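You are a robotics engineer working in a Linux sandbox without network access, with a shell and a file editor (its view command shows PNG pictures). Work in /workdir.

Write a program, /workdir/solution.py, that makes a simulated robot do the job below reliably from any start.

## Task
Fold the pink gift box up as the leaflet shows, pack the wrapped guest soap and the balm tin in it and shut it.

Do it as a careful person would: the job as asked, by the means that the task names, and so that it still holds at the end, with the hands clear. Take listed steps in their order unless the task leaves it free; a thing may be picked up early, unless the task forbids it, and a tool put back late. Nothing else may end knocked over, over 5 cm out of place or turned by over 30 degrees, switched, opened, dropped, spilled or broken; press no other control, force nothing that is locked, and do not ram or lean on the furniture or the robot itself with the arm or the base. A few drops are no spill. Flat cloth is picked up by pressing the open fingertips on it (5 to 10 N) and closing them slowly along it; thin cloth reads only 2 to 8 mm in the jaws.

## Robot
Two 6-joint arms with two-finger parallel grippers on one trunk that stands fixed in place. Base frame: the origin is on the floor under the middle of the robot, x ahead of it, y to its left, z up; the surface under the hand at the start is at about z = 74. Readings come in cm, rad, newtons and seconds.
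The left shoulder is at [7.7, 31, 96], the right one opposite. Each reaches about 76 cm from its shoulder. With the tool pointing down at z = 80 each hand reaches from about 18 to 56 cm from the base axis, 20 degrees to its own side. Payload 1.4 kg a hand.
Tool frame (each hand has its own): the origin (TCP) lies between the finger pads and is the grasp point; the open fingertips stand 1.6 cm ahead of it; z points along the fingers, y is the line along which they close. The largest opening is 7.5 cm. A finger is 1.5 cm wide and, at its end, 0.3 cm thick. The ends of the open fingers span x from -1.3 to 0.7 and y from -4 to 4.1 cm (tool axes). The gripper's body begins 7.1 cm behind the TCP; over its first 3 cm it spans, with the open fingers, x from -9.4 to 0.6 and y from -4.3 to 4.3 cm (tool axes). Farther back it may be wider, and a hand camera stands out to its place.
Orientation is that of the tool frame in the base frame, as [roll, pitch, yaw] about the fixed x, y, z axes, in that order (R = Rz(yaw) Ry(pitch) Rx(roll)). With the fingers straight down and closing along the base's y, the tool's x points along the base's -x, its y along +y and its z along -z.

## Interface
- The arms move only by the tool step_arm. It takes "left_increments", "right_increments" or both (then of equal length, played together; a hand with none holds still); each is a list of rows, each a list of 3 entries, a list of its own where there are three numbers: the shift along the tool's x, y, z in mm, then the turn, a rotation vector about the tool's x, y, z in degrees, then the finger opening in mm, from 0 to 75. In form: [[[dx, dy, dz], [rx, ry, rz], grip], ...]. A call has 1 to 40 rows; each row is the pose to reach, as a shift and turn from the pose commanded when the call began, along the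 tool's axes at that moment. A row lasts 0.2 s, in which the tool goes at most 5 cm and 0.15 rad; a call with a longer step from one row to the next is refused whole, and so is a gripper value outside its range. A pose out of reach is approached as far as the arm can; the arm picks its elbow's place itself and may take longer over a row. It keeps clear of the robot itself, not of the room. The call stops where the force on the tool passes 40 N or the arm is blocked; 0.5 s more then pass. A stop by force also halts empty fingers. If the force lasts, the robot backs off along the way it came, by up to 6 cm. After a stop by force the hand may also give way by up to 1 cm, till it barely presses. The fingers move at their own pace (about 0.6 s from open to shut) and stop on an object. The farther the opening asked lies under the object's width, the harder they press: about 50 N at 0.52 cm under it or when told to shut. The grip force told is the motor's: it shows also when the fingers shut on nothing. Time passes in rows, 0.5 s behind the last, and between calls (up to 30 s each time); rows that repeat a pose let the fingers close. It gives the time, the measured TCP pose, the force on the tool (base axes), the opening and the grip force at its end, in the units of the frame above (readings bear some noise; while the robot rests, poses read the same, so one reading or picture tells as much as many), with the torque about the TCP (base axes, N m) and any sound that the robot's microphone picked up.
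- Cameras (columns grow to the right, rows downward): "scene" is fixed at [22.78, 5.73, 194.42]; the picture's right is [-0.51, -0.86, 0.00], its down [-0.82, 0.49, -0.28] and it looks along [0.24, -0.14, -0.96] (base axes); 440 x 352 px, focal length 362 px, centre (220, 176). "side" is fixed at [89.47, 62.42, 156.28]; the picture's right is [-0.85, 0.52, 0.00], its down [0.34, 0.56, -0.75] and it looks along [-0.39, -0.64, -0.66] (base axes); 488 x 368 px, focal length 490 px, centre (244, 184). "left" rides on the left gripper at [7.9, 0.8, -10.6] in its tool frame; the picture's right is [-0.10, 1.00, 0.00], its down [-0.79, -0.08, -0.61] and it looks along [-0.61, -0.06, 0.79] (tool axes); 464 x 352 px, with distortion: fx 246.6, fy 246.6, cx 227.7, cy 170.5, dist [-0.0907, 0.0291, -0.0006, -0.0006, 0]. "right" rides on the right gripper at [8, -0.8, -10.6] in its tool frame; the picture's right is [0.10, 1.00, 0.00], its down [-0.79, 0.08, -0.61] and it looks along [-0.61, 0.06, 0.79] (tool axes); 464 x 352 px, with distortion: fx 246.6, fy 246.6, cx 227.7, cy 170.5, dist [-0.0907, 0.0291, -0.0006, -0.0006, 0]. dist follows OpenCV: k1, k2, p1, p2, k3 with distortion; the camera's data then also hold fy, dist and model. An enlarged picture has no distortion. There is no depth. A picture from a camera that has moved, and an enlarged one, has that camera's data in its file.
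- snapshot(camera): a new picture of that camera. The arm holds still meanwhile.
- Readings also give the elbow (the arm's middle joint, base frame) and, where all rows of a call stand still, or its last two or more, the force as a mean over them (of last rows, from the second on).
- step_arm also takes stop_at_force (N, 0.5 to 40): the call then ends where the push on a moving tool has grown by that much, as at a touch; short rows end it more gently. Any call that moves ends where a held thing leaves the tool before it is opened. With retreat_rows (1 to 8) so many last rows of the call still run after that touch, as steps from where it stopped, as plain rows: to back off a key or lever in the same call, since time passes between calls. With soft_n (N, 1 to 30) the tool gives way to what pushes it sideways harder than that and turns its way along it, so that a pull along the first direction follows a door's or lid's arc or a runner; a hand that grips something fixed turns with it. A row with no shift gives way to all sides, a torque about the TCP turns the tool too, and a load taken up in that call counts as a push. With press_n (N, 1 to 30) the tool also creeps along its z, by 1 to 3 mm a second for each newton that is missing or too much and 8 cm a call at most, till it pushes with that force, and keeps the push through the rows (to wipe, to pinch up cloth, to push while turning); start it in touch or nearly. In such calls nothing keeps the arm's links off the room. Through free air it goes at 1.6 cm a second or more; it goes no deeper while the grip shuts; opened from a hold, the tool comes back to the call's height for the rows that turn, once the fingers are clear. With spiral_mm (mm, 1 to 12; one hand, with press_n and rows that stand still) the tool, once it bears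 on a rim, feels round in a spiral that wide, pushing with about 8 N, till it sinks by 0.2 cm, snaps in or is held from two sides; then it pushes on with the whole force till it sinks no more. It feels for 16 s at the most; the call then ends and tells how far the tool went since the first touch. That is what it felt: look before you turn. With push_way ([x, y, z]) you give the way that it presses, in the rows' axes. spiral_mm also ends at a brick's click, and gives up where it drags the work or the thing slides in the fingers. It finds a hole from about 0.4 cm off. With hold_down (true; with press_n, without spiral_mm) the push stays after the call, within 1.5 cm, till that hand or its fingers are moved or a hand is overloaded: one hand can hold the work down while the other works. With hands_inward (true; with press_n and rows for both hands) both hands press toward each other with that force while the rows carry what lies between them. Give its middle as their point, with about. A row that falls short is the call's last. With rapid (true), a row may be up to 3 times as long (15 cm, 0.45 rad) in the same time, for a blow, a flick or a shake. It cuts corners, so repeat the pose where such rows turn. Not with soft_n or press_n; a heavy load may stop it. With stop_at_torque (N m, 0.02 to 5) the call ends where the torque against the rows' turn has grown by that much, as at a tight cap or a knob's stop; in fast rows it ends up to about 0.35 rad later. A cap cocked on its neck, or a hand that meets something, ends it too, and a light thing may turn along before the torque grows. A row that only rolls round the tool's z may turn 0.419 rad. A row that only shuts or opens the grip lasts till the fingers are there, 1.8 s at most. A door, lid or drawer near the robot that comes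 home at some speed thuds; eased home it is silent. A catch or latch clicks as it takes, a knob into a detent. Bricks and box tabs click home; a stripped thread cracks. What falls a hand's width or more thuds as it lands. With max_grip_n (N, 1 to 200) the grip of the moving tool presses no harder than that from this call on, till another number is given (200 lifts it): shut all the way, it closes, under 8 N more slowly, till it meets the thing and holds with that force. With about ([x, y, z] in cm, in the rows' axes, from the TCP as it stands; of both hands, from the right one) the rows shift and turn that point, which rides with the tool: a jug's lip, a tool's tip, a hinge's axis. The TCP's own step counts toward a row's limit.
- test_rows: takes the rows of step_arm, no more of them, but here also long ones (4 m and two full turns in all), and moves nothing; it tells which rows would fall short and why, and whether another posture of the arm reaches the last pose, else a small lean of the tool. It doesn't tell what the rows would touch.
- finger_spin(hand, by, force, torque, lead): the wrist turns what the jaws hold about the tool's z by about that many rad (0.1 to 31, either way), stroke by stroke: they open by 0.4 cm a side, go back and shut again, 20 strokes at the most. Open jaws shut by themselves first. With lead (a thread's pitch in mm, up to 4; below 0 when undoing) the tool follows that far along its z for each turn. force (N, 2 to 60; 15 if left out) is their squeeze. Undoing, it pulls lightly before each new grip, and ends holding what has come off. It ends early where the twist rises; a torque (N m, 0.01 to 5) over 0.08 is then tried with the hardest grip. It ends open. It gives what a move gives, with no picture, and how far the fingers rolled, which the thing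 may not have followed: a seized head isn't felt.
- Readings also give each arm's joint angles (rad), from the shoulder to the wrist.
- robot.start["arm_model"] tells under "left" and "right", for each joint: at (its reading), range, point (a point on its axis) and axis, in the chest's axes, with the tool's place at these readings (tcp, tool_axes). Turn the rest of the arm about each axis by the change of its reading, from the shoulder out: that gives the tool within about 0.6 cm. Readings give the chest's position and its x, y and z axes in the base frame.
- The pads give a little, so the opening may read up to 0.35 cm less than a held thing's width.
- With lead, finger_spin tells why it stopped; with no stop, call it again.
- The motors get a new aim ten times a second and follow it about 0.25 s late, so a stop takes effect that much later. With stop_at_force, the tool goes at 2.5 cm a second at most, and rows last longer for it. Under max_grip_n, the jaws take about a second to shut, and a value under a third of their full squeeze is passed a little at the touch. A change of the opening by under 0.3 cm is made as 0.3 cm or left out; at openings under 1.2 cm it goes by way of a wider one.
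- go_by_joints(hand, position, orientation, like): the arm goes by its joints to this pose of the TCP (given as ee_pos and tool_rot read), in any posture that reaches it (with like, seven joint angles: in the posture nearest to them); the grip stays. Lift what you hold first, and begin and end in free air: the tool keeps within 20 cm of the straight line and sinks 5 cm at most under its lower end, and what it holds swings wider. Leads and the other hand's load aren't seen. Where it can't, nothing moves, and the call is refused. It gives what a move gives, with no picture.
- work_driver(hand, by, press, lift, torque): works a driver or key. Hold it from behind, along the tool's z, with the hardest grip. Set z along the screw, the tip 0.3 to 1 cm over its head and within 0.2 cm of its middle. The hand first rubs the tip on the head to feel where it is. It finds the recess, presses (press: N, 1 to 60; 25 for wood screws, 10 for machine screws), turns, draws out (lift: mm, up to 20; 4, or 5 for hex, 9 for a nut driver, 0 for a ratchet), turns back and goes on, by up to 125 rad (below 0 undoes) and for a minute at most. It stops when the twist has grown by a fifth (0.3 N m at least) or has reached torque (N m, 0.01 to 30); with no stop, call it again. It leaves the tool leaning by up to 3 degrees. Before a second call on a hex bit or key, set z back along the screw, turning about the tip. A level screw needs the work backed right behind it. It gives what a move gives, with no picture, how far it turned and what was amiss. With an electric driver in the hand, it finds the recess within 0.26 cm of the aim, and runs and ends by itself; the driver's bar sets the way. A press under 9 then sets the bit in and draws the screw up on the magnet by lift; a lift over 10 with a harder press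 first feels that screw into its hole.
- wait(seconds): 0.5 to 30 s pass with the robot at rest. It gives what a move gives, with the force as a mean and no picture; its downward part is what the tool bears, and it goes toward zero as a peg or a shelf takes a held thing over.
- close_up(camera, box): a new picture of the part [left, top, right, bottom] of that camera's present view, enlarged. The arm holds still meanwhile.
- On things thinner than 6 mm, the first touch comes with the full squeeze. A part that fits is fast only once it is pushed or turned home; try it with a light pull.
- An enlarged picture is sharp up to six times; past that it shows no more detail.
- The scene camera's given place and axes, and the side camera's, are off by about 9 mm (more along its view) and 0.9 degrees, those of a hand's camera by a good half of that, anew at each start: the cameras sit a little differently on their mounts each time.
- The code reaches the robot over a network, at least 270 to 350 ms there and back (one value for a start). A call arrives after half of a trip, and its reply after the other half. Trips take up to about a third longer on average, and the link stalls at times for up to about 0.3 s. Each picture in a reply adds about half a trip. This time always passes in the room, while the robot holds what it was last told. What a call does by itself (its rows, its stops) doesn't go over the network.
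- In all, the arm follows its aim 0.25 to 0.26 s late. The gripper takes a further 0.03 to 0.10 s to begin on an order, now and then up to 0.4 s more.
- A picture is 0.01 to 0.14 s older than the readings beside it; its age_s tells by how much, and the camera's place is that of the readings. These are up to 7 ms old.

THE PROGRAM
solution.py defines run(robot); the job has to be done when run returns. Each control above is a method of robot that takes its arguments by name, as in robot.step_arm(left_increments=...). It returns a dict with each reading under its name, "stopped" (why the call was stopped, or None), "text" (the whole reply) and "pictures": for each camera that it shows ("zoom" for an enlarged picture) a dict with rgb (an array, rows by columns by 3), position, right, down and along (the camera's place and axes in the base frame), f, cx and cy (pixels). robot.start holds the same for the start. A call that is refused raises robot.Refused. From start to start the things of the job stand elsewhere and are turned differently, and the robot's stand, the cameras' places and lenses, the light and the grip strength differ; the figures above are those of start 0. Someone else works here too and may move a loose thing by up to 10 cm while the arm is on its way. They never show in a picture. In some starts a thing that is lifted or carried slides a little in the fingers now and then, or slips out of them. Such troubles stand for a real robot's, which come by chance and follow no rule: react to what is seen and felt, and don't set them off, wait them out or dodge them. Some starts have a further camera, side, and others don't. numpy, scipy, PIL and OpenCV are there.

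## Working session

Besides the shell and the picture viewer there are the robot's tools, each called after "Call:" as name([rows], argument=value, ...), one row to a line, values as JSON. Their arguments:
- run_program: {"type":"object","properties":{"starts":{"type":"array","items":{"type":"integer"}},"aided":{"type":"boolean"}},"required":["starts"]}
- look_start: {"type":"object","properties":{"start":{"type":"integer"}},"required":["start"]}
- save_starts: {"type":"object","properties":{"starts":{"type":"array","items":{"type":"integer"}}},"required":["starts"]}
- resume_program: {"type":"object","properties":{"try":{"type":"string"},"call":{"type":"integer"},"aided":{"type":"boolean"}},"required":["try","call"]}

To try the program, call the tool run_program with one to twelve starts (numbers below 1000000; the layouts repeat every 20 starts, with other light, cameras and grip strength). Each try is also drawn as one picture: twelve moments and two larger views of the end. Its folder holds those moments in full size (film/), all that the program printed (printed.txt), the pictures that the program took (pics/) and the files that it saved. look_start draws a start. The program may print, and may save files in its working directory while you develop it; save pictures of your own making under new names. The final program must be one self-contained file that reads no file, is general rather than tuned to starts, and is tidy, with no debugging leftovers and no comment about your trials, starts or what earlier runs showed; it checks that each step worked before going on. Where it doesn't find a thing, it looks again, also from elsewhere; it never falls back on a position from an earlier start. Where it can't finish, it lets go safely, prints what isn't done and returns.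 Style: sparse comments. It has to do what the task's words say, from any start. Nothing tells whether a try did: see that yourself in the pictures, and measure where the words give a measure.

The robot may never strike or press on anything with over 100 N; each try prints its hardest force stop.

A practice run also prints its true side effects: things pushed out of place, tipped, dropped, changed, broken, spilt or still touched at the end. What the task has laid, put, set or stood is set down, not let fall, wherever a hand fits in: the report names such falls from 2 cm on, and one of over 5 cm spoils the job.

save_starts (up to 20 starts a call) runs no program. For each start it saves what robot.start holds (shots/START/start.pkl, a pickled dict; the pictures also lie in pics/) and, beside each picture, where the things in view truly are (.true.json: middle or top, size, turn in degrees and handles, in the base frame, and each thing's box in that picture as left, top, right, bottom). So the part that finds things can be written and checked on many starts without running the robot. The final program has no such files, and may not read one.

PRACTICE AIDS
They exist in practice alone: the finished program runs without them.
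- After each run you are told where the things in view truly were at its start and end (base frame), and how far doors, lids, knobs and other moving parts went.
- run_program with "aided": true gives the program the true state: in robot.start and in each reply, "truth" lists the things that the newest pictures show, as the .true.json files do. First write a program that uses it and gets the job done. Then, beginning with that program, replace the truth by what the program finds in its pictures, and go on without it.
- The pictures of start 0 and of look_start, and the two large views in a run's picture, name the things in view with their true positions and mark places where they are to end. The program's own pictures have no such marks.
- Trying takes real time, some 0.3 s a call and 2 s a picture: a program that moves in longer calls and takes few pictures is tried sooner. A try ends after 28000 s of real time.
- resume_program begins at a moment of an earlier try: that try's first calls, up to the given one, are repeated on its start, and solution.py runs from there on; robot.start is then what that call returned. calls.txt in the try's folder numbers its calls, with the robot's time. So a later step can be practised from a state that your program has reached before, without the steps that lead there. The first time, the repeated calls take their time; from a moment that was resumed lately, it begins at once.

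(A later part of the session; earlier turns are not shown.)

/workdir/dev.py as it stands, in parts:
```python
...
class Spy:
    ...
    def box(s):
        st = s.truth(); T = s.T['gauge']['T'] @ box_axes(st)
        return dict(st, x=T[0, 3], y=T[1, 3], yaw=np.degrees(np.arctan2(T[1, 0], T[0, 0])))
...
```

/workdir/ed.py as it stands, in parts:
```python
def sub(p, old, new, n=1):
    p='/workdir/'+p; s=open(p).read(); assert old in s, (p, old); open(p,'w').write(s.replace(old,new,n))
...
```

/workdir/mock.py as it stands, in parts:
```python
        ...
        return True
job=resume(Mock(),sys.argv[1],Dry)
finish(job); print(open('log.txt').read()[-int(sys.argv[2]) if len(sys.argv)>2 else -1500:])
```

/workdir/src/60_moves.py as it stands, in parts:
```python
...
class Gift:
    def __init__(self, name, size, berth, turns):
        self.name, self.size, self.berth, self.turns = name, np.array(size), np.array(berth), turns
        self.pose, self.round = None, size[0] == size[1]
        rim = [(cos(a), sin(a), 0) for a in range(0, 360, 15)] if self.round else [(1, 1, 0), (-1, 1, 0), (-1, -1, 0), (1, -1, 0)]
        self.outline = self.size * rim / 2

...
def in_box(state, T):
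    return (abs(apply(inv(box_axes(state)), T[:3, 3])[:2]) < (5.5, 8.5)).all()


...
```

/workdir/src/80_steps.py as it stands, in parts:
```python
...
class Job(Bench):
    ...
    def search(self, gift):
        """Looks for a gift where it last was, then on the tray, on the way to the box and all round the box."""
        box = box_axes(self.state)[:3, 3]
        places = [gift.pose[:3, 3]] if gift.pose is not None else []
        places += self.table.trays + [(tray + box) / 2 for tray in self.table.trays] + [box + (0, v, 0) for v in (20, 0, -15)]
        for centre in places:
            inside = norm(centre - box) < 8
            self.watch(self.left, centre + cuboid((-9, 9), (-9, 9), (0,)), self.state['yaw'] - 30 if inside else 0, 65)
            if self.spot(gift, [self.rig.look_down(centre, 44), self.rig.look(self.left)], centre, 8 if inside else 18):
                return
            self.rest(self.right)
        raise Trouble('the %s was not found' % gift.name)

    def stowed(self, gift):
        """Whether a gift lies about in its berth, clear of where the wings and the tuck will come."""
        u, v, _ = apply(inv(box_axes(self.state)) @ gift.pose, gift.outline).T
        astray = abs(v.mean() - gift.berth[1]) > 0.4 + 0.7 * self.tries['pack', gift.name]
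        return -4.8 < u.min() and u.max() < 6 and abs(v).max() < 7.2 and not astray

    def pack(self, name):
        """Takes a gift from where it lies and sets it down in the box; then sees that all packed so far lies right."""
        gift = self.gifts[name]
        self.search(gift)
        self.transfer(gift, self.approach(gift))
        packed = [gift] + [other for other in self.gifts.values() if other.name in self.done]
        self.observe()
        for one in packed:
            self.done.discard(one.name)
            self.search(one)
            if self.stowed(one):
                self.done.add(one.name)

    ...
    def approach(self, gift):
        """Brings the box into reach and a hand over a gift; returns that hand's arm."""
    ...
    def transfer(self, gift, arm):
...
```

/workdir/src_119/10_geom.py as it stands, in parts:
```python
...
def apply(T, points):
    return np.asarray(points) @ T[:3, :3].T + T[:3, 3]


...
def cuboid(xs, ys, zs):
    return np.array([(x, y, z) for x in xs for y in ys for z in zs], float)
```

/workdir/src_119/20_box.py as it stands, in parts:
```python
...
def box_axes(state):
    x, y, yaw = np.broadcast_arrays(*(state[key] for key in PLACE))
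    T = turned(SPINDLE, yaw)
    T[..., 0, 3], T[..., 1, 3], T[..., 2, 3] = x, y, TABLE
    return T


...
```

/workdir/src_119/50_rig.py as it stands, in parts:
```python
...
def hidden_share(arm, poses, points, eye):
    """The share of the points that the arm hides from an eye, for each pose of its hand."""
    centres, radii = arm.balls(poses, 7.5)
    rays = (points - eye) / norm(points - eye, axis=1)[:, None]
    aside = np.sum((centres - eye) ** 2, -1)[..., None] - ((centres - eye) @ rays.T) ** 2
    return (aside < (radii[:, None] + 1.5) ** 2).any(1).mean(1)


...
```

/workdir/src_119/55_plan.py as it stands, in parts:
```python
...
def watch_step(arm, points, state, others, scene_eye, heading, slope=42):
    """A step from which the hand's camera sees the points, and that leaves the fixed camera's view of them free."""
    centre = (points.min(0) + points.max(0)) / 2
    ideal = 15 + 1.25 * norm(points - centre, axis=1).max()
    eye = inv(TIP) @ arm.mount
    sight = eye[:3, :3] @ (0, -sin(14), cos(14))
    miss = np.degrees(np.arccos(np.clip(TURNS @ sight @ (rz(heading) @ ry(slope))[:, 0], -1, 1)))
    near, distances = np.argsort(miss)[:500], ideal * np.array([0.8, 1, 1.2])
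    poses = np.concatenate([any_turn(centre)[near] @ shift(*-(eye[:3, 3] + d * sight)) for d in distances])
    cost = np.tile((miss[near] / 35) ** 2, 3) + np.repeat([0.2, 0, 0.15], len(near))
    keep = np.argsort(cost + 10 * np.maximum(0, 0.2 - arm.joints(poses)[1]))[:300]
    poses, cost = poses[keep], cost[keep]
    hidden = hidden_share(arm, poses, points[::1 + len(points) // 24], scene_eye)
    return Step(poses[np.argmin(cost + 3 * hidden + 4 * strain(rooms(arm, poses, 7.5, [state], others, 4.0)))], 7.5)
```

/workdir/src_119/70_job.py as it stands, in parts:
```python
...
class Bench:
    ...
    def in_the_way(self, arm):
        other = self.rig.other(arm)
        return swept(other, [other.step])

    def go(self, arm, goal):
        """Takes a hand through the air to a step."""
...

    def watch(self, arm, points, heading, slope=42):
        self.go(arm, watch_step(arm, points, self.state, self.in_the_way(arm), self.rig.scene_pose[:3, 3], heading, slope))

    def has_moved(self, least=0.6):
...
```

```bash
cd /workdir && python - <<'E'
from ed import *
sub('src/55_plan.py', '''and that leaves the fixed camera's view of them free."""''', '''and that leaves a fixed camera's view of them free."""''')
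sub('src/55_plan.py', "    hidden = hidden_share(arm, poses, points[::1 + len(points) // 24], scene_eye)\n",
    "    hidden = 0 if scene_eye is None else hidden_share(arm, poses, points[::1 + len(points) // 24], scene_eye)\n")
sub('src/70_job.py', '''    def watch(self, arm, points, heading, slope=42):
        self.go(arm, watch_step(arm, points, self.state, self.in_the_way(arm), self.rig.scene_pose[:3, 3], heading, slope))
''', '''    def watch(self, arm, points, heading, slope=42, alone=False):
        scene_eye = None if alone else self.rig.scene_pose[:3, 3]
        self.go(arm, watch_step(arm, points, self.state, self.in_the_way(arm), scene_eye, heading, slope))
''')
sub('src/80_steps.py', '''        places += self.table.trays + [(tray + box) / 2 for tray in self.table.trays] + [box + (0, v, 0) for v in (20, 0, -15)]
        for centre in places:
            inside = norm(centre - box) < 8
            self.watch(self.left, centre + cuboid((-9, 9), (-9, 9), (0,)), self.state['yaw'] - 30 if inside else 0, 65)
''', '''        if places and in_box(self.state, gift.pose):
            places += [box, box]
        places += self.table.trays + [(tray + box) / 2 for tray in self.table.trays] + [box + (0, v, 0) for v in (20, 0, -15)]
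        for n, centre in enumerate(places):
            area, inside = centre + cuboid((-9, 9), (-9, 9), (0,)), norm(centre - box) < 8
            if inside and n > 0:
                self.watch(self.left, area, self.state['yaw'] - 80 * (n % 2), 78, alone=True)
            else:
                self.watch(self.left, area, self.state['yaw'] - 30 if inside else 0, 65)
''')
sub('src/80_steps.py', '''        """Whether a gift lies about in its berth, clear of where the wings and the tuck will come."""
        u, v, _ = apply(inv(box_axes(self.state)) @ gift.pose, gift.outline).T
        astray = abs(v.mean() - gift.berth[1]) > 0.4 + 0.7 * self.tries['pack', gift.name]
        return -4.8 < u.min() and u.max() < 6 and abs(v).max() < 7.2 and not astray
''', '''        """Whether a gift lies about in its berth, clear of the wings and the tuck; after many moves, the box will do."""
        if gift.moves > 5:
            return in_box(self.state, gift.pose)
        u, v, _ = apply(inv(box_axes(self.state)) @ gift.pose, gift.outline).T
        astray = abs(v.mean() - gift.berth[1]) > 0.4 + 0.7 * gift.moves
        return -4.8 < u.min() and u.max() < 6 and abs(v).max() < 7.2 and not astray
''')
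sub('src/80_steps.py', '''        self.search(gift)
        self.transfer(gift, self.approach(gift))
''', '''        self.search(gift)
        if self.stowed(gift):
            return self.done.add(name)
        gift.moves += 1
        self.transfer(gift, self.approach(gift))
''')
sub('src/60_moves.py', "        self.pose, self.round = None, size[0] == size[1]\n", "        self.pose, self.moves, self.round = None, 0, size[0] == size[1]\n")
E
./mk.sh; python lint.py u; sed -e "s/^job=resume/Dry.calls=0\ndef spot(s,gift,views,centre,reach,cell=.25):\n    if gift.pose is None: gift.pose=pose(rz(20),(36,12+9*gift.round,74.6))\n    Dry.calls+=1; say('spot',gift.name,np.round(centre),end=' ')\n    if in_box(s.state,gift.pose) and Dry.calls<16: return False\n    return True\nDry.spot=spot; Dry.stop='fold_wing'\njob=resume/" mock.py > /tmp/mock2.py; export OMP_NUM_THREADS=1 OPENBLAS_NUM_THREADS=1; time timeout 400 python /tmp/mock2.py 116_start1212/ck_0639.pkl 2500
```

```text
unused []
Trying again: the tin was not found
FAILED stop fold_wing wingL t=59 n=746 cpu=6 {('raise_wall', 'back'): 2, ('pack', 'tin'): 2}
# pack tin spot tin [30. 32. 74.] spot tin [36. 21. 75.] 
  =>  [n659 t15]
spot tin [ 36. -20.  74.] spot tin [ 36. -16.  74.] spot tin [ 36. -16.  74.] spot tin [30. 32. 74.] spot tin [33.  8. 74.] spot tin [36.  4. 74.] spot tin [ 36. -16.  74.] spot tin [ 36. -31.  74.] 
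  !! back off 
  =>  [n693 t31]
# pack tin spot tin [ 36. -20.  74.] spot tin [ 36. -16.  74.] spot tin [ 36. -16.  74.] spot tin [30. 32. 74.] spot tin [33.  8. 74.] spot tin [36.  4. 74.] 
  =>  [n716 t40]
# pack soap spot soap [30. 32. 74.] spot soap [36. 12. 75.] 
  =>  [n736 t55]
spot soap [ 36. -13.  74.] spot tin [ 36. -20.  74.] 
  =>  [n746 t59]

real	0m5.753s
user	0m5.494s
sys	0m0.234s
```

```bash
cd /workdir && python - <<'E'
from ed import *
sub('src/80_steps.py', '''        if places and in_box(self.state, gift.pose):
            places += [box, box]
''', '''        if gift.moves:
            places += [box, box]
''')
sub('src/80_steps.py', '''"""Looks for a gift where it last was, then on the tray, on the way to the box and all round the box."""''', '''"""Looks for a gift where it last was, then in the box, on the tray, on the way to the box and all round it."""''')
E
./mk.sh && python lint.py u && export OMP_NUM_THREADS=1 OPENBLAS_NUM_THREADS=1 && timeout 400 python /tmp/mock2.py 116_start1212/ck_0639.pkl 600 | head -3; cp solution.py final_120.py && rm -rf src_120 && cp -r src src_120; grep -n "truth\|pickle\|open(" solution.py
```

```text
unused []
Trying again: the tin was not found
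FAILED stop fold_wing wingL t=59 n=746 cpu=5 {('raise_wall', 'back'): 2, ('pack', 'tin'): 2}
] spot tin [36. 21. 75.] 
```

Call:
run_program(starts=[292,263,266,269,277,279])

```text
start 292: the program ran to its end; ended at 225 s after 140 calls; force stops 0; side effects: none; picture: runs/120_start292/film.png
truly, at the start (base frame, cm): pink gift box middle [24.0, -5.3, 74.1], turned -121.0 degrees; wrapped guest soap middle [25.5, 30.8, 75.4], turned 6.0 degrees; pink gift box inside top [24.4, -5.5, 74.3], turned -121.0 degrees; balm tin middle [34.9, 31.8, 75.3], turned 6.0 degrees; bamboo tray middle [29.7, 31.3, 74.6], turned 6.0 degrees; pink gift box back wall middle [31.8, -10.0, 74.1], turned to -0.0 degrees (shut 90.0, open 0.0); pink gift box left outer wall middle [30.3, 5.2, 74.1], turned to -0.0 degrees (shut 90.0, open 0.0); pink gift box front wall middle [16.3, -0.6, 74.1], turned to 0.0 degrees (shut 90.0, open 0.0); pink gift box left back ear middle [37.3, -0.5, 74.1], turned to 0.0 degrees (shut 90.0, open 0.0); pink gift box left front ear middle [22.1, 8.7, 74.1], turned to -0.0 degrees (shut 90.0, open 0.0); pink gift box left wall top middle [32.3, 8.4, 74.1], turned to 0.0 degrees (shut 90.0, open 0.0); pink gift box right outer wall middle [17.7, -15.8, 74.1], turned to -0.0 degrees (shut 90.0, open 0.0); pink gift box right back ear middle [26.0, -19.3, 74.1], turned to 0.0 degrees (shut 90.0, open 0.0); pink gift box lid middle [39.4, -14.5, 74.1], turned to -0.0 degrees (shut 90.0, open 0.0); pink gift box right front ear middle [10.7, -10.1, 74.1], turned to -0.0 degrees (shut 90.0, open 0.0); pink gift box left inner wall middle [34.2, 11.6, 74.1], turned to 0.0 degrees (shut 90.0, open 0.0)
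truly, at the end (base frame, cm): pink gift box middle [33.8, -15.6, 74.2], turned -176.0 degrees; wrapped guest soap middle [25.5, 30.8, 75.4], turned 6.0 degrees; pink gift box inside top [33.9, -16.0, 74.3], turned -176.0 degrees; balm tin middle [34.9, 31.8, 75.3], turned 6.0 degrees; pink gift box tuck flap middle [35.5, -42.0, 74.2], turned to 0.1 degrees (shut 90.0, open 0.0); pink gift box lid middle [35.0, -33.5, 74.1], turned to 0.0 degrees (shut 90.0, open 0.0); pink gift box right lid wing middle [24.8, -34.1, 74.2], turned to 0.1 degrees (shut 90.0, open 0.0); bamboo tray middle [29.7, 31.3, 74.6], turned 6.0 degrees; pink gift box left lid wing middle [45.2, -32.8, 74.2], turned to 0.1 degrees (shut 90.0, open 0.0); pink gift box back wall middle [34.4, -24.6, 74.2], turned to -0.0 degrees (shut 90.0, open 0.0); pink gift box right back ear middle [23.4, -25.2, 74.2], turned to 0.1 degrees (shut 90.0, open 0.0); pink gift box left back ear middle [45.4, -23.8, 74.2], turned to 0.1 degrees (shut 90.0, open 0.0); pink gift box right outer wall middle [21.6, -16.4, 74.2], turned to 0.0 degrees (shut 90.0, open 0.0); pink gift box right wall top middle [17.9, -16.6, 74.2], turned to 0.0 degrees (shut 90.0, open 0.0); pink gift box left outer wall middle [46.1, -14.8, 74.2], turned to 0.0 degrees (shut 90.0, open 0.0); pink gift box right inner wall middle [14.2, -16.8, 74.2], turned to 0.0 degrees (shut 90.0, open 0.0)
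truly, parts that move: pink gift box back wall turns from 90 (shut) to 0 (open) degrees: -0 at the start, -0 to -0 on the way, -0 at the end; pink gift box left outer wall turns from 90 (shut) to 0 (open) degrees: -0 at the start, -0 to -0 on the way, 0 at the end; pink gift box front wall turns from 90 (shut) to 0 (open) degrees: 0 at the start, 0 to 0.1 on the way, 0 at the end; pink gift box left back ear turns from 90 (shut) to 0 (open) degrees: 0 at the start, 0 to 0.1 on the way, 0.1 at the end; pink gift box left front ear turns from 90 (shut) to 0 (open) degrees: -0 at the start, -0 to 0.1 on the way, 0.1 at the end; pink gift box left wall top turns from 90 (shut) to 0 (open) degrees: 0 at the start, 0 to 0 on the way, 0 at the end; pink gift box right outer wall turns from 90 (shut) to 0 (open) degrees: -0 at the start, -0 to -0 on the way, 0 at the end; pink gift box right back ear turns from 90 (shut) to 0 (open) degrees: 0 at the start, 0 to 0.1 on the way, 0.1 at the end
Trying again: the box was not seen clearly
Not done: the box was not seen clearly. Still to do: folding the box, packing the tin, packing the soap, shutting the lid.

start 263: the program ran to its end; ended at 2180 s after 1013 calls; force stops 0; side effects: none; picture: runs/120_start263/film.png
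truly, at the start (base frame, cm): pink gift box middle [39.4, -16.0, 74.1], turned -78.0 degrees; wrapped guest soap middle [48.6, 22.3, 75.4], turned -36.0 degrees; pink gift box inside top [39.7, -16.0, 74.3], turned -78.0 degrees; balm tin middle [56.3, 16.8, 75.3], turned -36.0 degrees; pink gift box left front ear middle [28.3, -7.2, 74.1], turned to -0.0 degrees (shut 90.0, open 0.0); pink gift box front wall middle [30.5, -17.9, 74.1], turned to 0.0 degrees (shut 90.0, open 0.0); pink gift box left outer wall middle [36.8, -4.1, 74.1], turned to -0.0 degrees (shut 90.0, open 0.0); pink gift box left wall top middle [36.0, -0.4, 74.1], turned to 0.0 degrees (shut 90.0, open 0.0); pink gift box left inner wall middle [35.2, 3.2, 74.1], turned to 0.0 degrees (shut 90.0, open 0.0); pink gift box left back ear middle [45.7, -3.4, 74.1], turned to 0.0 degrees (shut 90.0, open 0.0); pink gift box back wall middle [48.2, -14.1, 74.1], turned to -0.0 degrees (shut 90.0, open 0.0); pink gift box right front ear middle [33.0, -28.7, 74.1], turned to -0.0 degrees (shut 90.0, open 0.0); pink gift box right outer wall middle [42.0, -28.0, 74.1], turned to -0.0 degrees (shut 90.0, open 0.0); pink gift box right wall top middle [42.7, -31.7, 74.1], turned to 0.0 degrees (shut 90.0, open 0.0); pink gift box right back ear middle [50.4, -24.9, 74.1], turned to 0.0 degrees (shut 90.0, open 0.0); pink gift box left lid wing middle [54.7, -2.2, 74.1], turned to 0.0 degrees (shut 90.0, open 0.0)
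truly, at the end (base frame, cm): pink gift box middle [32.0, -7.2, 74.1], turned -89.0 degrees; wrapped guest soap middle [31.0, -4.4, 75.3], turned 4.0 degrees; pink gift box inside top [32.4, -7.2, 74.3], turned -89.0 degrees; balm tin middle [29.5, -11.2, 75.2], turned -55.0 degrees; pink gift box right wall top middle [32.2, -15.8, 81.0], turned to 89.3 degrees (shut 90.0, open 0.0); pink gift box right outer wall middle [32.2, -16.1, 77.6], turned to 89.6 degrees (shut 90.0, open 0.0); pink gift box right front ear middle [29.0, -15.8, 77.4], turned to 89.5 degrees (shut 90.0, open 0.0); pink gift box right back ear middle [35.2, -15.7, 77.4], turned to 89.5 degrees (shut 90.0, open 0.0); pink gift box right inner wall middle [32.2, -15.4, 77.6], turned to 90.0 degrees (shut 90.0, open 0.0); pink gift box right lid wing middle [32.3, -15.0, 78.2], turned to 89.1 degrees (shut 90.0, open 0.0); bamboo tray middle [52.1, 19.9, 74.6], turned -36.0 degrees; pink gift box lid middle [32.1, -7.2, 80.7], turned to 91.5 degrees (shut 90.0, open 0.0); pink gift box back wall middle [37.6, -7.1, 77.6], turned to 90.9 degrees (shut 90.0, open 0.0); pink gift box tuck flap middle [26.7, -7.3, 77.4], turned to 88.1 degrees (shut 90.0, open 0.0); pink gift box front wall middle [26.3, -7.3, 77.5], turned to 89.4 degrees (shut 90.0, open 0.0)
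truly, parts that move: pink gift box left front ear turns from 90 (shut) to 0 (open) degrees: -0 at the start, -14.8 to 168.6 on the way, 89.5 at the end; pink gift box front wall turns from 90 (shut) to 0 (open) degrees: 0 at the start, 0 to 143.4 on the way, 89.4 at the end; pink gift box left outer wall turns from 90 (shut) to 0 (open) degrees: -0 at the start, -0 to 91.1 on the way, 89.6 at the end; pink gift box left wall top turns from 90 (shut) to 0 (open) degrees: 0 at the start, -0.1 to 98.7 on the way, 90.7 at the end; pink gift box left inner wall turns from 90 (shut) to 0 (open) degrees: 0 at the start, 0 to 110.7 on the way, 88.7 at the end; pink gift box left back ear turns from 90 (shut) to 0 (open) degrees: 0 at the start, -53.1 to 172 on the way, 89.5 at the end; pink gift box back wall turns from 90 (shut) to 0 (open) degrees: -0 at the start, -0 to 154.1 on the way, 90.9 at the end; pink gift box right front ear turns from 90 (shut) to 0 (open) degrees: -0 at the start, -14.8 to 171 on the way, 89.5 at the end
Trying again: the left hand was held up
The box is folded, packed and shut.

start 266: the program ran to its end; ended at 2025 s after 953 calls; force stops 0; side effects: none; picture: runs/120_start266/film.png
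truly, at the start (base frame, cm): pink gift box middle [40.6, -14.0, 74.1], turned -119.0 degrees; wrapped guest soap middle [56.9, 24.0, 75.4], turned -146.0 degrees; pink gift box inside top [40.9, -14.2, 74.3], turned -119.0 degrees; balm tin middle [49.1, 18.8, 75.3], turned -146.0 degrees; pink gift box right front ear middle [27.4, -19.2, 74.1], turned to -0.0 degrees (shut 90.0, open 0.0); pink gift box front wall middle [32.7, -9.5, 74.1], turned to 0.0 degrees (shut 90.0, open 0.0); pink gift box right outer wall middle [34.5, -24.6, 74.1], turned to -0.0 degrees (shut 90.0, open 0.0); pink gift box right wall top middle [32.7, -27.9, 74.1], turned to 0.0 degrees (shut 90.0, open 0.0); pink gift box right inner wall middle [30.9, -31.1, 74.1], turned to 0.0 degrees (shut 90.0, open 0.0); pink gift box right back ear middle [42.9, -27.9, 74.1], turned to 0.0 degrees (shut 90.0, open 0.0); pink gift box left front ear middle [38.2, 0.0, 74.1], turned to -0.0 degrees (shut 90.0, open 0.0); pink gift box back wall middle [48.5, -18.4, 74.1], turned to -0.0 degrees (shut 90.0, open 0.0); pink gift box left outer wall middle [46.6, -3.3, 74.1], turned to -0.0 degrees (shut 90.0, open 0.0); pink gift box left wall top middle [48.4, -0.1, 74.1], turned to 0.0 degrees (shut 90.0, open 0.0); pink gift box left back ear middle [53.7, -8.8, 74.1], turned to 0.0 degrees (shut 90.0, open 0.0); pink gift box right lid wing middle [51.2, -31.7, 74.1], turned to 0.0 degrees (shut 90.0, open 0.0)
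truly, at the end (base frame, cm): pink gift box middle [32.5, -6.5, 74.1], turned -89.0 degrees; wrapped guest soap middle [31.6, -3.6, 75.3], turned -179.0 degrees; pink gift box inside top [32.9, -6.5, 74.3], turned -89.0 degrees; pink gift box right wall top middle [32.7, -15.0, 81.0], turned to 90.2 degrees (shut 90.0, open 0.0); pink gift box right outer wall middle [32.7, -15.3, 77.6], turned to 89.6 degrees (shut 90.0, open 0.0); pink gift box right front ear middle [29.6, -15.1, 77.4], turned to 89.5 degrees (shut 90.0, open 0.0); pink gift box right back ear middle [35.8, -14.9, 77.4], turned to 89.5 degrees (shut 90.0, open 0.0); pink gift box right inner wall middle [32.7, -14.6, 77.6], turned to 89.2 degrees (shut 90.0, open 0.0); pink gift box right lid wing middle [32.9, -14.2, 78.2], turned to 89.1 degrees (shut 90.0, open 0.0); bamboo tray middle [53.4, 21.7, 74.6], turned -146.0 degrees; pink gift box lid middle [32.5, -6.5, 80.7], turned to 91.5 degrees (shut 90.0, open 0.0)
truly, parts that move: pink gift box right front ear turns from 90 (shut) to 0 (open) degrees: -0 at the start, -17.2 to 165.4 on the way, 89.5 at the end; pink gift box front wall turns from 90 (shut) to 0 (open) degrees: 0 at the start, 0 to 143.9 on the way, 89.3 at the end; pink gift box right outer wall turns from 90 (shut) to 0 (open) degrees: -0 at the start, -0 to 90.4 on the way, 89.6 at the end; pink gift box right wall top turns from 90 (shut) to 0 (open) degrees: 0 at the start, -0.1 to 99.2 on the way, 90.2 at the end; pink gift box right inner wall turns from 90 (shut) to 0 (open) degrees: 0 at the start, -0.1 to 107 on the way, 89.2 at the end; pink gift box right back ear turns from 90 (shut) to 0 (open) degrees: 0 at the start, -52.9 to 172 on the way, 89.5 at the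 end; pink gift box left front ear turns from 90 (shut) to 0 (open) degrees: -0 at the start, -17.2 to 166.2 on the way, 89.5 at the end; pink gift box back wall turns from 90 (shut) to 0 (open) degrees: -0 at the start, -0 to 154.4 on the way, 91 at the end
The box is folded, packed and shut.

start 269: the program ran to its end; ended at 2421 s after 1097 calls; force stops 2, the hardest at 40 N; side effects: none; picture: runs/120_start269/film.png
truly, at the start (base frame, cm): pink gift box middle [28.6, -15.4, 74.1], turned -91.0 degrees; wrapped guest soap middle [29.9, 18.9, 75.4], turned 57.0 degrees; pink gift box inside top [29.0, -15.4, 74.3], turned -91.0 degrees; balm tin middle [35.0, 26.7, 75.3], turned 57.0 degrees; bamboo tray middle [32.2, 22.4, 74.6], turned 57.0 degrees; pink gift box back wall middle [37.7, -15.6, 74.1], turned to -0.0 degrees (shut 90.0, open 0.0); pink gift box left outer wall middle [28.9, -3.1, 74.1], turned to -0.0 degrees (shut 90.0, open 0.0); pink gift box left back ear middle [37.8, -4.6, 74.1], turned to 0.0 degrees (shut 90.0, open 0.0); pink gift box front wall middle [19.6, -15.2, 74.1], turned to 0.0 degrees (shut 90.0, open 0.0); pink gift box left wall top middle [29.0, 0.6, 74.1], turned to 0.0 degrees (shut 90.0, open 0.0); pink gift box left front ear middle [19.9, -4.2, 74.1], turned to -0.0 degrees (shut 90.0, open 0.0); pink gift box right outer wall middle [28.3, -27.6, 74.1], turned to -0.0 degrees (shut 90.0, open 0.0); pink gift box right back ear middle [37.2, -26.6, 74.1], turned to 0.0 degrees (shut 90.0, open 0.0); pink gift box lid middle [46.5, -15.8, 74.1], turned to -0.0 degrees (shut 90.0, open 0.0); pink gift box left inner wall middle [29.1, 4.3, 74.1], turned to 0.0 degrees (shut 90.0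, open 0.0); pink gift box left lid wing middle [46.8, -5.6, 74.1], turned to 0.0 degrees (shut 90.0, open 0.0)
truly, at the end (base frame, cm): pink gift box middle [49.2, -23.3, 74.1], turned -109.0 degrees; wrapped guest soap middle [49.9, -19.7, 75.3], turned -18.0 degrees; pink gift box inside top [49.6, -23.5, 74.3], turned -109.0 degrees; balm tin middle [47.0, -26.5, 75.2], turned 57.0 degrees; pink gift box right lid wing middle [46.4, -30.6, 82.1], turned to 88.4 degrees (shut 90.0, open 0.0); pink gift box right wall top middle [46.5, -31.4, 81.0], turned to 90.1 degrees (shut 90.0, open 0.0); pink gift box right front ear middle [43.5, -30.4, 77.4], turned to 89.5 degrees (shut 90.0, open 0.0); pink gift box right outer wall middle [46.4, -31.7, 77.6], turned to 89.6 degrees (shut 90.0, open 0.0); pink gift box right inner wall middle [46.6, -31.0, 77.6], turned to 89.3 degrees (shut 90.0, open 0.0); pink gift box right back ear middle [49.4, -32.4, 77.4], turned to 89.5 degrees (shut 90.0, open 0.0); pink gift box tuck flap middle [43.2, -21.3, 86.4], turned to 52.1 degrees (shut 90.0, open 0.0); pink gift box lid middle [50.2, -23.7, 84.1], turned to 53.8 degrees (shut 90.0, open 0.0); bamboo tray middle [32.2, 22.4, 74.6], turned 57.0 degrees; pink gift box front wall middle [43.9, -21.5, 77.5], turned to 90.6 degrees (shut 90.0, open 0.0); pink gift box back wall middle [54.5, -25.1, 77.6], turned to 90.8 degrees (shut 90.0, open 0.0); gift box leaflet middle [70.2, -43.2, 87.3], turned -94.0 degrees
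truly, parts that move: pink gift box back wall turns from 90 (shut) to 0 (open) degrees: -0 at the start, -0 to 152.9 on the way, 90.8 at the end; pink gift box left outer wall turns from 90 (shut) to 0 (open) degrees: -0 at the start, -0 to 92.5 on the way, 89.6 at the end; pink gift box left back ear turns from 90 (shut) to 0 (open) degrees: 0 at the start, -49.9 to 172 on the way, 89.5 at the end; pink gift box front wall turns from 90 (shut) to 0 (open) degrees: 0 at the start, 0 to 144.1 on the way, 90.6 at the end; pink gift box left wall top turns from 90 (shut) to 0 (open) degrees: 0 at the start, -0.1 to 99.1 on the way, 88.8 at the end; pink gift box left front ear turns from 90 (shut) to 0 (open) degrees: -0 at the start, -17.4 to 169.7 on the way, 89.5 at the end; pink gift box right outer wall turns from 90 (shut) to 0 (open) degrees: -0 at the start, -0 to 90.4 on the way, 89.6 at the end; pink gift box right back ear turns from 90 (shut) to 0 (open) degrees: 0 at the start, -49.9 to 167.8 on the way, 89.5 at the end
Trying again: a move was cut short
Trying again: the finger slid off the wall
Trying again: the finger slid off the wall
Trying again: the finger slid off the wall
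Trying again: the finger slid off the wall
Trying again: a move was cut short
Not done: tuck in (tuck) did not work. Still to do: shutting the lid.

start 277: the program ran to its end; ended at 2198 s after 982 calls; force stops 0; side effects: none; picture: runs/120_start277/film.png
truly, at the start (base frame, cm): pink gift box middle [27.7, -22.4, 74.1], turned -54.0 degrees; wrapped guest soap middle [33.1, 11.9, 75.4], turned 133.0 degrees; pink gift box inside top [28.0, -22.2, 74.3], turned -54.0 degrees; balm tin middle [26.7, 18.8, 75.3], turned 133.0 degrees; pink gift box right back ear middle [41.4, -26.1, 74.1], turned to 0.0 degrees (shut 90.0, open 0.0); pink gift box back wall middle [35.0, -17.1, 74.1], turned to -0.0 degrees (shut 90.0, open 0.0); pink gift box right outer wall middle [34.9, -32.3, 74.1], turned to -0.0 degrees (shut 90.0, open 0.0); pink gift box right wall top middle [37.1, -35.3, 74.1], turned to 0.0 degrees (shut 90.0, open 0.0); pink gift box right lid wing middle [48.2, -20.1, 74.1], turned to 0.0 degrees (shut 90.0, open 0.0); pink gift box lid middle [42.2, -11.8, 74.1], turned to -0.0 degrees (shut 90.0, open 0.0); pink gift box right inner wall middle [39.3, -38.3, 74.1], turned to 0.0 degrees (shut 90.0, open 0.0); pink gift box right front ear middle [27.0, -36.5, 74.1], turned to -0.0 degrees (shut 90.0, open 0.0); pink gift box front wall middle [20.4, -27.7, 74.1], turned to 0.0 degrees (shut 90.0, open 0.0); pink gift box left back ear middle [28.4, -8.3, 74.1], turned to 0.0 degrees (shut 90.0, open 0.0); pink gift box left outer wall middle [20.5, -12.5, 74.1], turned to -0.0 degrees (shut 90.0, open 0.0); pink gift box left lid wing middle [36.2, -3.6, 74.1], turned to 0.0 degrees (shut 90.0, open 0.0)
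truly, at the end (base frame, cm): pink gift box middle [40.9, -14.4, 74.1], turned -103.0 degrees; wrapped guest soap middle [42.0, -11.6, 75.3], turned -16.0 degrees; pink gift box inside top [41.3, -14.5, 74.3], turned -103.0 degrees; balm tin middle [40.7, -18.4, 75.2], turned -22.0 degrees; pink gift box right wall top middle [39.0, -22.7, 81.0], turned to 89.2 degrees (shut 90.0, open 0.0); pink gift box right outer wall middle [38.9, -23.0, 77.6], turned to 89.6 degrees (shut 90.0, open 0.0); pink gift box right back ear middle [42.0, -23.4, 77.4], turned to 89.5 degrees (shut 90.0, open 0.0); pink gift box right inner wall middle [39.1, -22.4, 77.6], turned to 90.2 degrees (shut 90.0, open 0.0); pink gift box right lid wing middle [39.3, -22.0, 78.2], turned to 89.6 degrees (shut 90.0, open 0.0); pink gift box right front ear middle [35.9, -22.0, 77.4], turned to 89.5 degrees (shut 90.0, open 0.0); pink gift box lid middle [40.9, -14.4, 80.7], turned to 91.5 degrees (shut 90.0, open 0.0); pink gift box back wall middle [46.4, -15.7, 77.6], turned to 90.9 degrees (shut 90.0, open 0.0); bamboo tray middle [30.2, 15.0, 74.6], turned 133.0 degrees; pink gift box tuck flap middle [35.7, -13.2, 77.4], turned to 88.1 degrees (shut 90.0, open 0.0); pink gift box front wall middle [35.4, -13.1, 77.5], turned to 89.3 degrees (shut 90.0, open 0.0); gift box leaflet middle [70.8, -33.5, 87.3], turned -100.0 degrees
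truly, parts that move: pink gift box right back ear turns from 90 (shut) to 0 (open) degrees: 0 at the start, -33.2 to 170.4 on the way, 89.5 at the end; pink gift box back wall turns from 90 (shut) to 0 (open) degrees: -0 at the start, -0 to 149.7 on the way, 90.9 at the end; pink gift box right outer wall turns from 90 (shut) to 0 (open) degrees: -0 at the start, -0 to 90.4 on the way, 89.6 at the end; pink gift box right wall top turns from 90 (shut) to 0 (open) degrees: 0 at the start, 0 to 99.6 on the way, 89.2 at the end; pink gift box right lid wing turns from 90 (shut) to 0 (open) degrees: 0 at the start, 0 to 172 on the way, 89.6 at the end; pink gift box lid turns from 90 (shut) to 0 (open) degrees: -0 at the start, -19.4 to 91.5 on the way, 91.5 at the end; pink gift box right inner wall turns from 90 (shut) to 0 (open) degrees: 0 at the start, -0.1 to 111.3 on the way, 90.2 at the end; pink gift box right front ear turns from 90 (shut) to 0 (open) degrees: -0 at the start, -17.7 to 164.2 on the way, 89.5 at the end
Trying again: a move was cut short
The box is folded, packed and shut.

start 279: the program ran to its end; ended at 2189 s after 941 calls; force stops 0; side effects: none; picture: runs/120_start279/film.png
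truly, at the start (base frame, cm): pink gift box middle [32.8, -13.7, 74.1], turned -96.0 degrees; wrapped guest soap middle [46.9, 30.3, 75.4], turned -140.0 degrees; pink gift box inside top [33.2, -13.7, 74.3], turned -96.0 degrees; balm tin middle [39.7, 24.2, 75.3], turned -140.0 degrees; pink gift box left inner wall middle [34.7, 5.9, 74.1], turned to 0.0 degrees (shut 90.0, open 0.0); bamboo tray middle [43.7, 27.6, 74.6], turned -140.0 degrees; pink gift box left wall top middle [34.4, 2.2, 74.1], turned to 0.0 degrees (shut 90.0, open 0.0); pink gift box right inner wall middle [30.9, -33.3, 74.1], turned to 0.0 degrees (shut 90.0, open 0.0); pink gift box left outer wall middle [34.0, -1.5, 74.1], turned to -0.0 degrees (shut 90.0, open 0.0); pink gift box right wall top middle [31.2, -29.6, 74.1], turned to 0.0 degrees (shut 90.0, open 0.0); pink gift box left back ear middle [42.7, -3.6, 74.1], turned to 0.0 degrees (shut 90.0, open 0.0); pink gift box left front ear middle [25.0, -1.9, 74.1], turned to -0.0 degrees (shut 90.0, open 0.0); pink gift box right outer wall middle [31.6, -25.9, 74.1], turned to -0.0 degrees (shut 90.0, open 0.0); pink gift box right front ear middle [22.8, -23.8, 74.1], turned to -0.0 degrees (shut 90.0, open 0.0); pink gift box right back ear middle [40.6, -25.5, 74.1], turned to 0.0 degrees (shut 90.0, open 0.0); pink gift box left lid wing middle [51.6, -5.3, 74.1], turned to 0.0 degrees (shut 90.0, open 0.0)
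truly, at the end (base frame, cm): pink gift box middle [38.1, -8.6, 74.1], turned -104.0 degrees; wrapped guest soap middle [37.9, -5.4, 75.3], turned 168.0 degrees; pink gift box inside top [38.5, -8.7, 74.3], turned -104.0 degrees; balm tin middle [36.7, -12.2, 75.2], turned 167.0 degrees; bamboo tray middle [43.7, 27.6, 74.6], turned -140.0 degrees; pink gift box right wall top middle [36.0, -16.9, 81.0], turned to 90.1 degrees (shut 90.0, open 0.0); pink gift box right outer wall middle [36.0, -17.2, 77.6], turned to 89.6 degrees (shut 90.0, open 0.0); pink gift box right back ear middle [39.0, -17.6, 77.4], turned to 89.5 degrees (shut 90.0, open 0.0); pink gift box right inner wall middle [36.1, -16.5, 77.6], turned to 89.3 degrees (shut 90.0, open 0.0); pink gift box right lid wing middle [36.4, -16.2, 78.2], turned to 89.1 degrees (shut 90.0, open 0.0); pink gift box right front ear middle [33.0, -16.1, 77.4], turned to 89.5 degrees (shut 90.0, open 0.0); pink gift box lid middle [38.1, -8.6, 80.7], turned to 91.4 degrees (shut 90.0, open 0.0); pink gift box back wall middle [43.5, -10.0, 77.6], turned to 91.0 degrees (shut 90.0, open 0.0); pink gift box tuck flap middle [32.9, -7.3, 77.4], turned to 88.2 degrees (shut 90.0, open 0.0); pink gift box front wall middle [32.6, -7.3, 77.5], turned to 89.3 degrees (shut 90.0, open 0.0)
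truly, parts that move: pink gift box left inner wall turns from 90 (shut) to 0 (open) degrees: 0 at the start, -0.1 to 109.2 on the way, 89.1 at the end; pink gift box left wall top turns from 90 (shut) to 0 (open) degrees: 0 at the start, 0 to 99.2 on the way, 90.3 at the end; pink gift box right inner wall turns from 90 (shut) to 0 (open) degrees: 0 at the start, -0.1 to 111.2 on the way, 89.3 at the end; pink gift box left outer wall turns from 90 (shut) to 0 (open) degrees: -0 at the start, -0 to 91.3 on the way, 89.6 at the end; pink gift box right wall top turns from 90 (shut) to 0 (open) degrees: 0 at the start, 0 to 98.9 on the way, 90.1 at the end; pink gift box left back ear turns from 90 (shut) to 0 (open) degrees: 0 at the start, -53.4 to 172 on the way, 89.5 at the end; pink gift box left front ear turns from 90 (shut) to 0 (open) degrees: -0 at the start, -14.2 to 170.9 on the way, 89.5 at the end; pink gift box right outer wall turns from 90 (shut) to 0 (open) degrees: -0 at the start, -0 to 90.4 on the way, 89.6 at the end
The box is folded, packed and shut.
```

```bash
cd /workdir; cmp solution.py final_120.py && echo same; ls runs/120_start292/pics | grep png | tr '\n' ' '; echo; ls runs/120_start269/pics | grep png | tail -75 | tr '\n' ' '
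```

```text
same
000_left.png 000_right.png 000_scene.png 000_side.png 001_scene.png 003_scene.png 004_zoom.png 006_right.png 008_zoom.png 009_zoom.png 010_zoom.png 012_zoom.png 015_right.png 016_zoom.png 019_right.png 021_right.png 024_right.png 027_zoom.png 030_left.png 031_zoom.png 032_zoom.png 033_zoom.png 035_zoom.png 038_left.png 039_zoom.png 041_left.png 044_left.png 046_left.png 049_zoom.png 050_scene.png 057_zoom.png 061_zoom.png 066_zoom.png 068_left.png 069_right.png 070_zoom.png 076_zoom.png 077_left.png 078_right.png 079_zoom.png 083_zoom.png 084_left.png 085_right.png 086_zoom.png 090_zoom.png 091_left.png 092_right.png 100_zoom.png 102_zoom.png 107_zoom.png 108_left.png 109_right.png 110_zoom.png 115_zoom.png 116_left.png 117_right.png 118_zoom.png 121_zoom.png 122_left.png 124_right.png 125_zoom.png 128_zoom.png 129_left.png 130_right.png 136_zoom.png 139_zoom.png 140_left.png 141_right.png 142_zoom.png 146_zoom.png 147_left.png 148_right.png 149_zoom.png 152_zoom.png 153_left.png 154_right.png 155_zoom.png 159_zoom.png 160_left.png 161_right.png 
726_zoom.png 727_right.png 728_left.png 731_zoom.png 732_left.png 733_zoom.png 737_zoom.png 738_right.png 739_left.png 741_zoom.png 742_left.png 746_left.png 747_zoom.png 753_zoom.png 755_zoom.png 760_zoom.png 765_zoom.png 766_right.png 767_left.png 769_zoom.png 770_left.png 772_zoom.png 773_left.png 774_zoom.png 778_zoom.png 779_right.png 780_left.png 783_zoom.png 785_zoom.png 800_zoom.png 805_zoom.png 806_left.png 807_right.png 810_zoom.png 812_zoom.png 829_zoom.png 833_zoom.png 834_left.png 835_right.png 840_zoom.png 845_zoom.png 849_zoom.png 850_right.png 851_left.png 855_zoom.png 858_zoom.png 873_zoom.png 878_zoom.png 879_right.png 880_left.png 884_zoom.png 886_zoom.png 902_zoom.png 908_zoom.png 909_right.png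 910_left.png 913_zoom.png 920_zoom.png 923_zoom.png 924_right.png 925_left.png 928_zoom.png 930_zoom.png 944_zoom.png 949_zoom.png 950_right.png 951_left.png 955_zoom.png 957_zoom.png 975_zoom.png 981_zoom.png 982_right.png 983_left.png 988_zoom.png 990_zoom.png 
```

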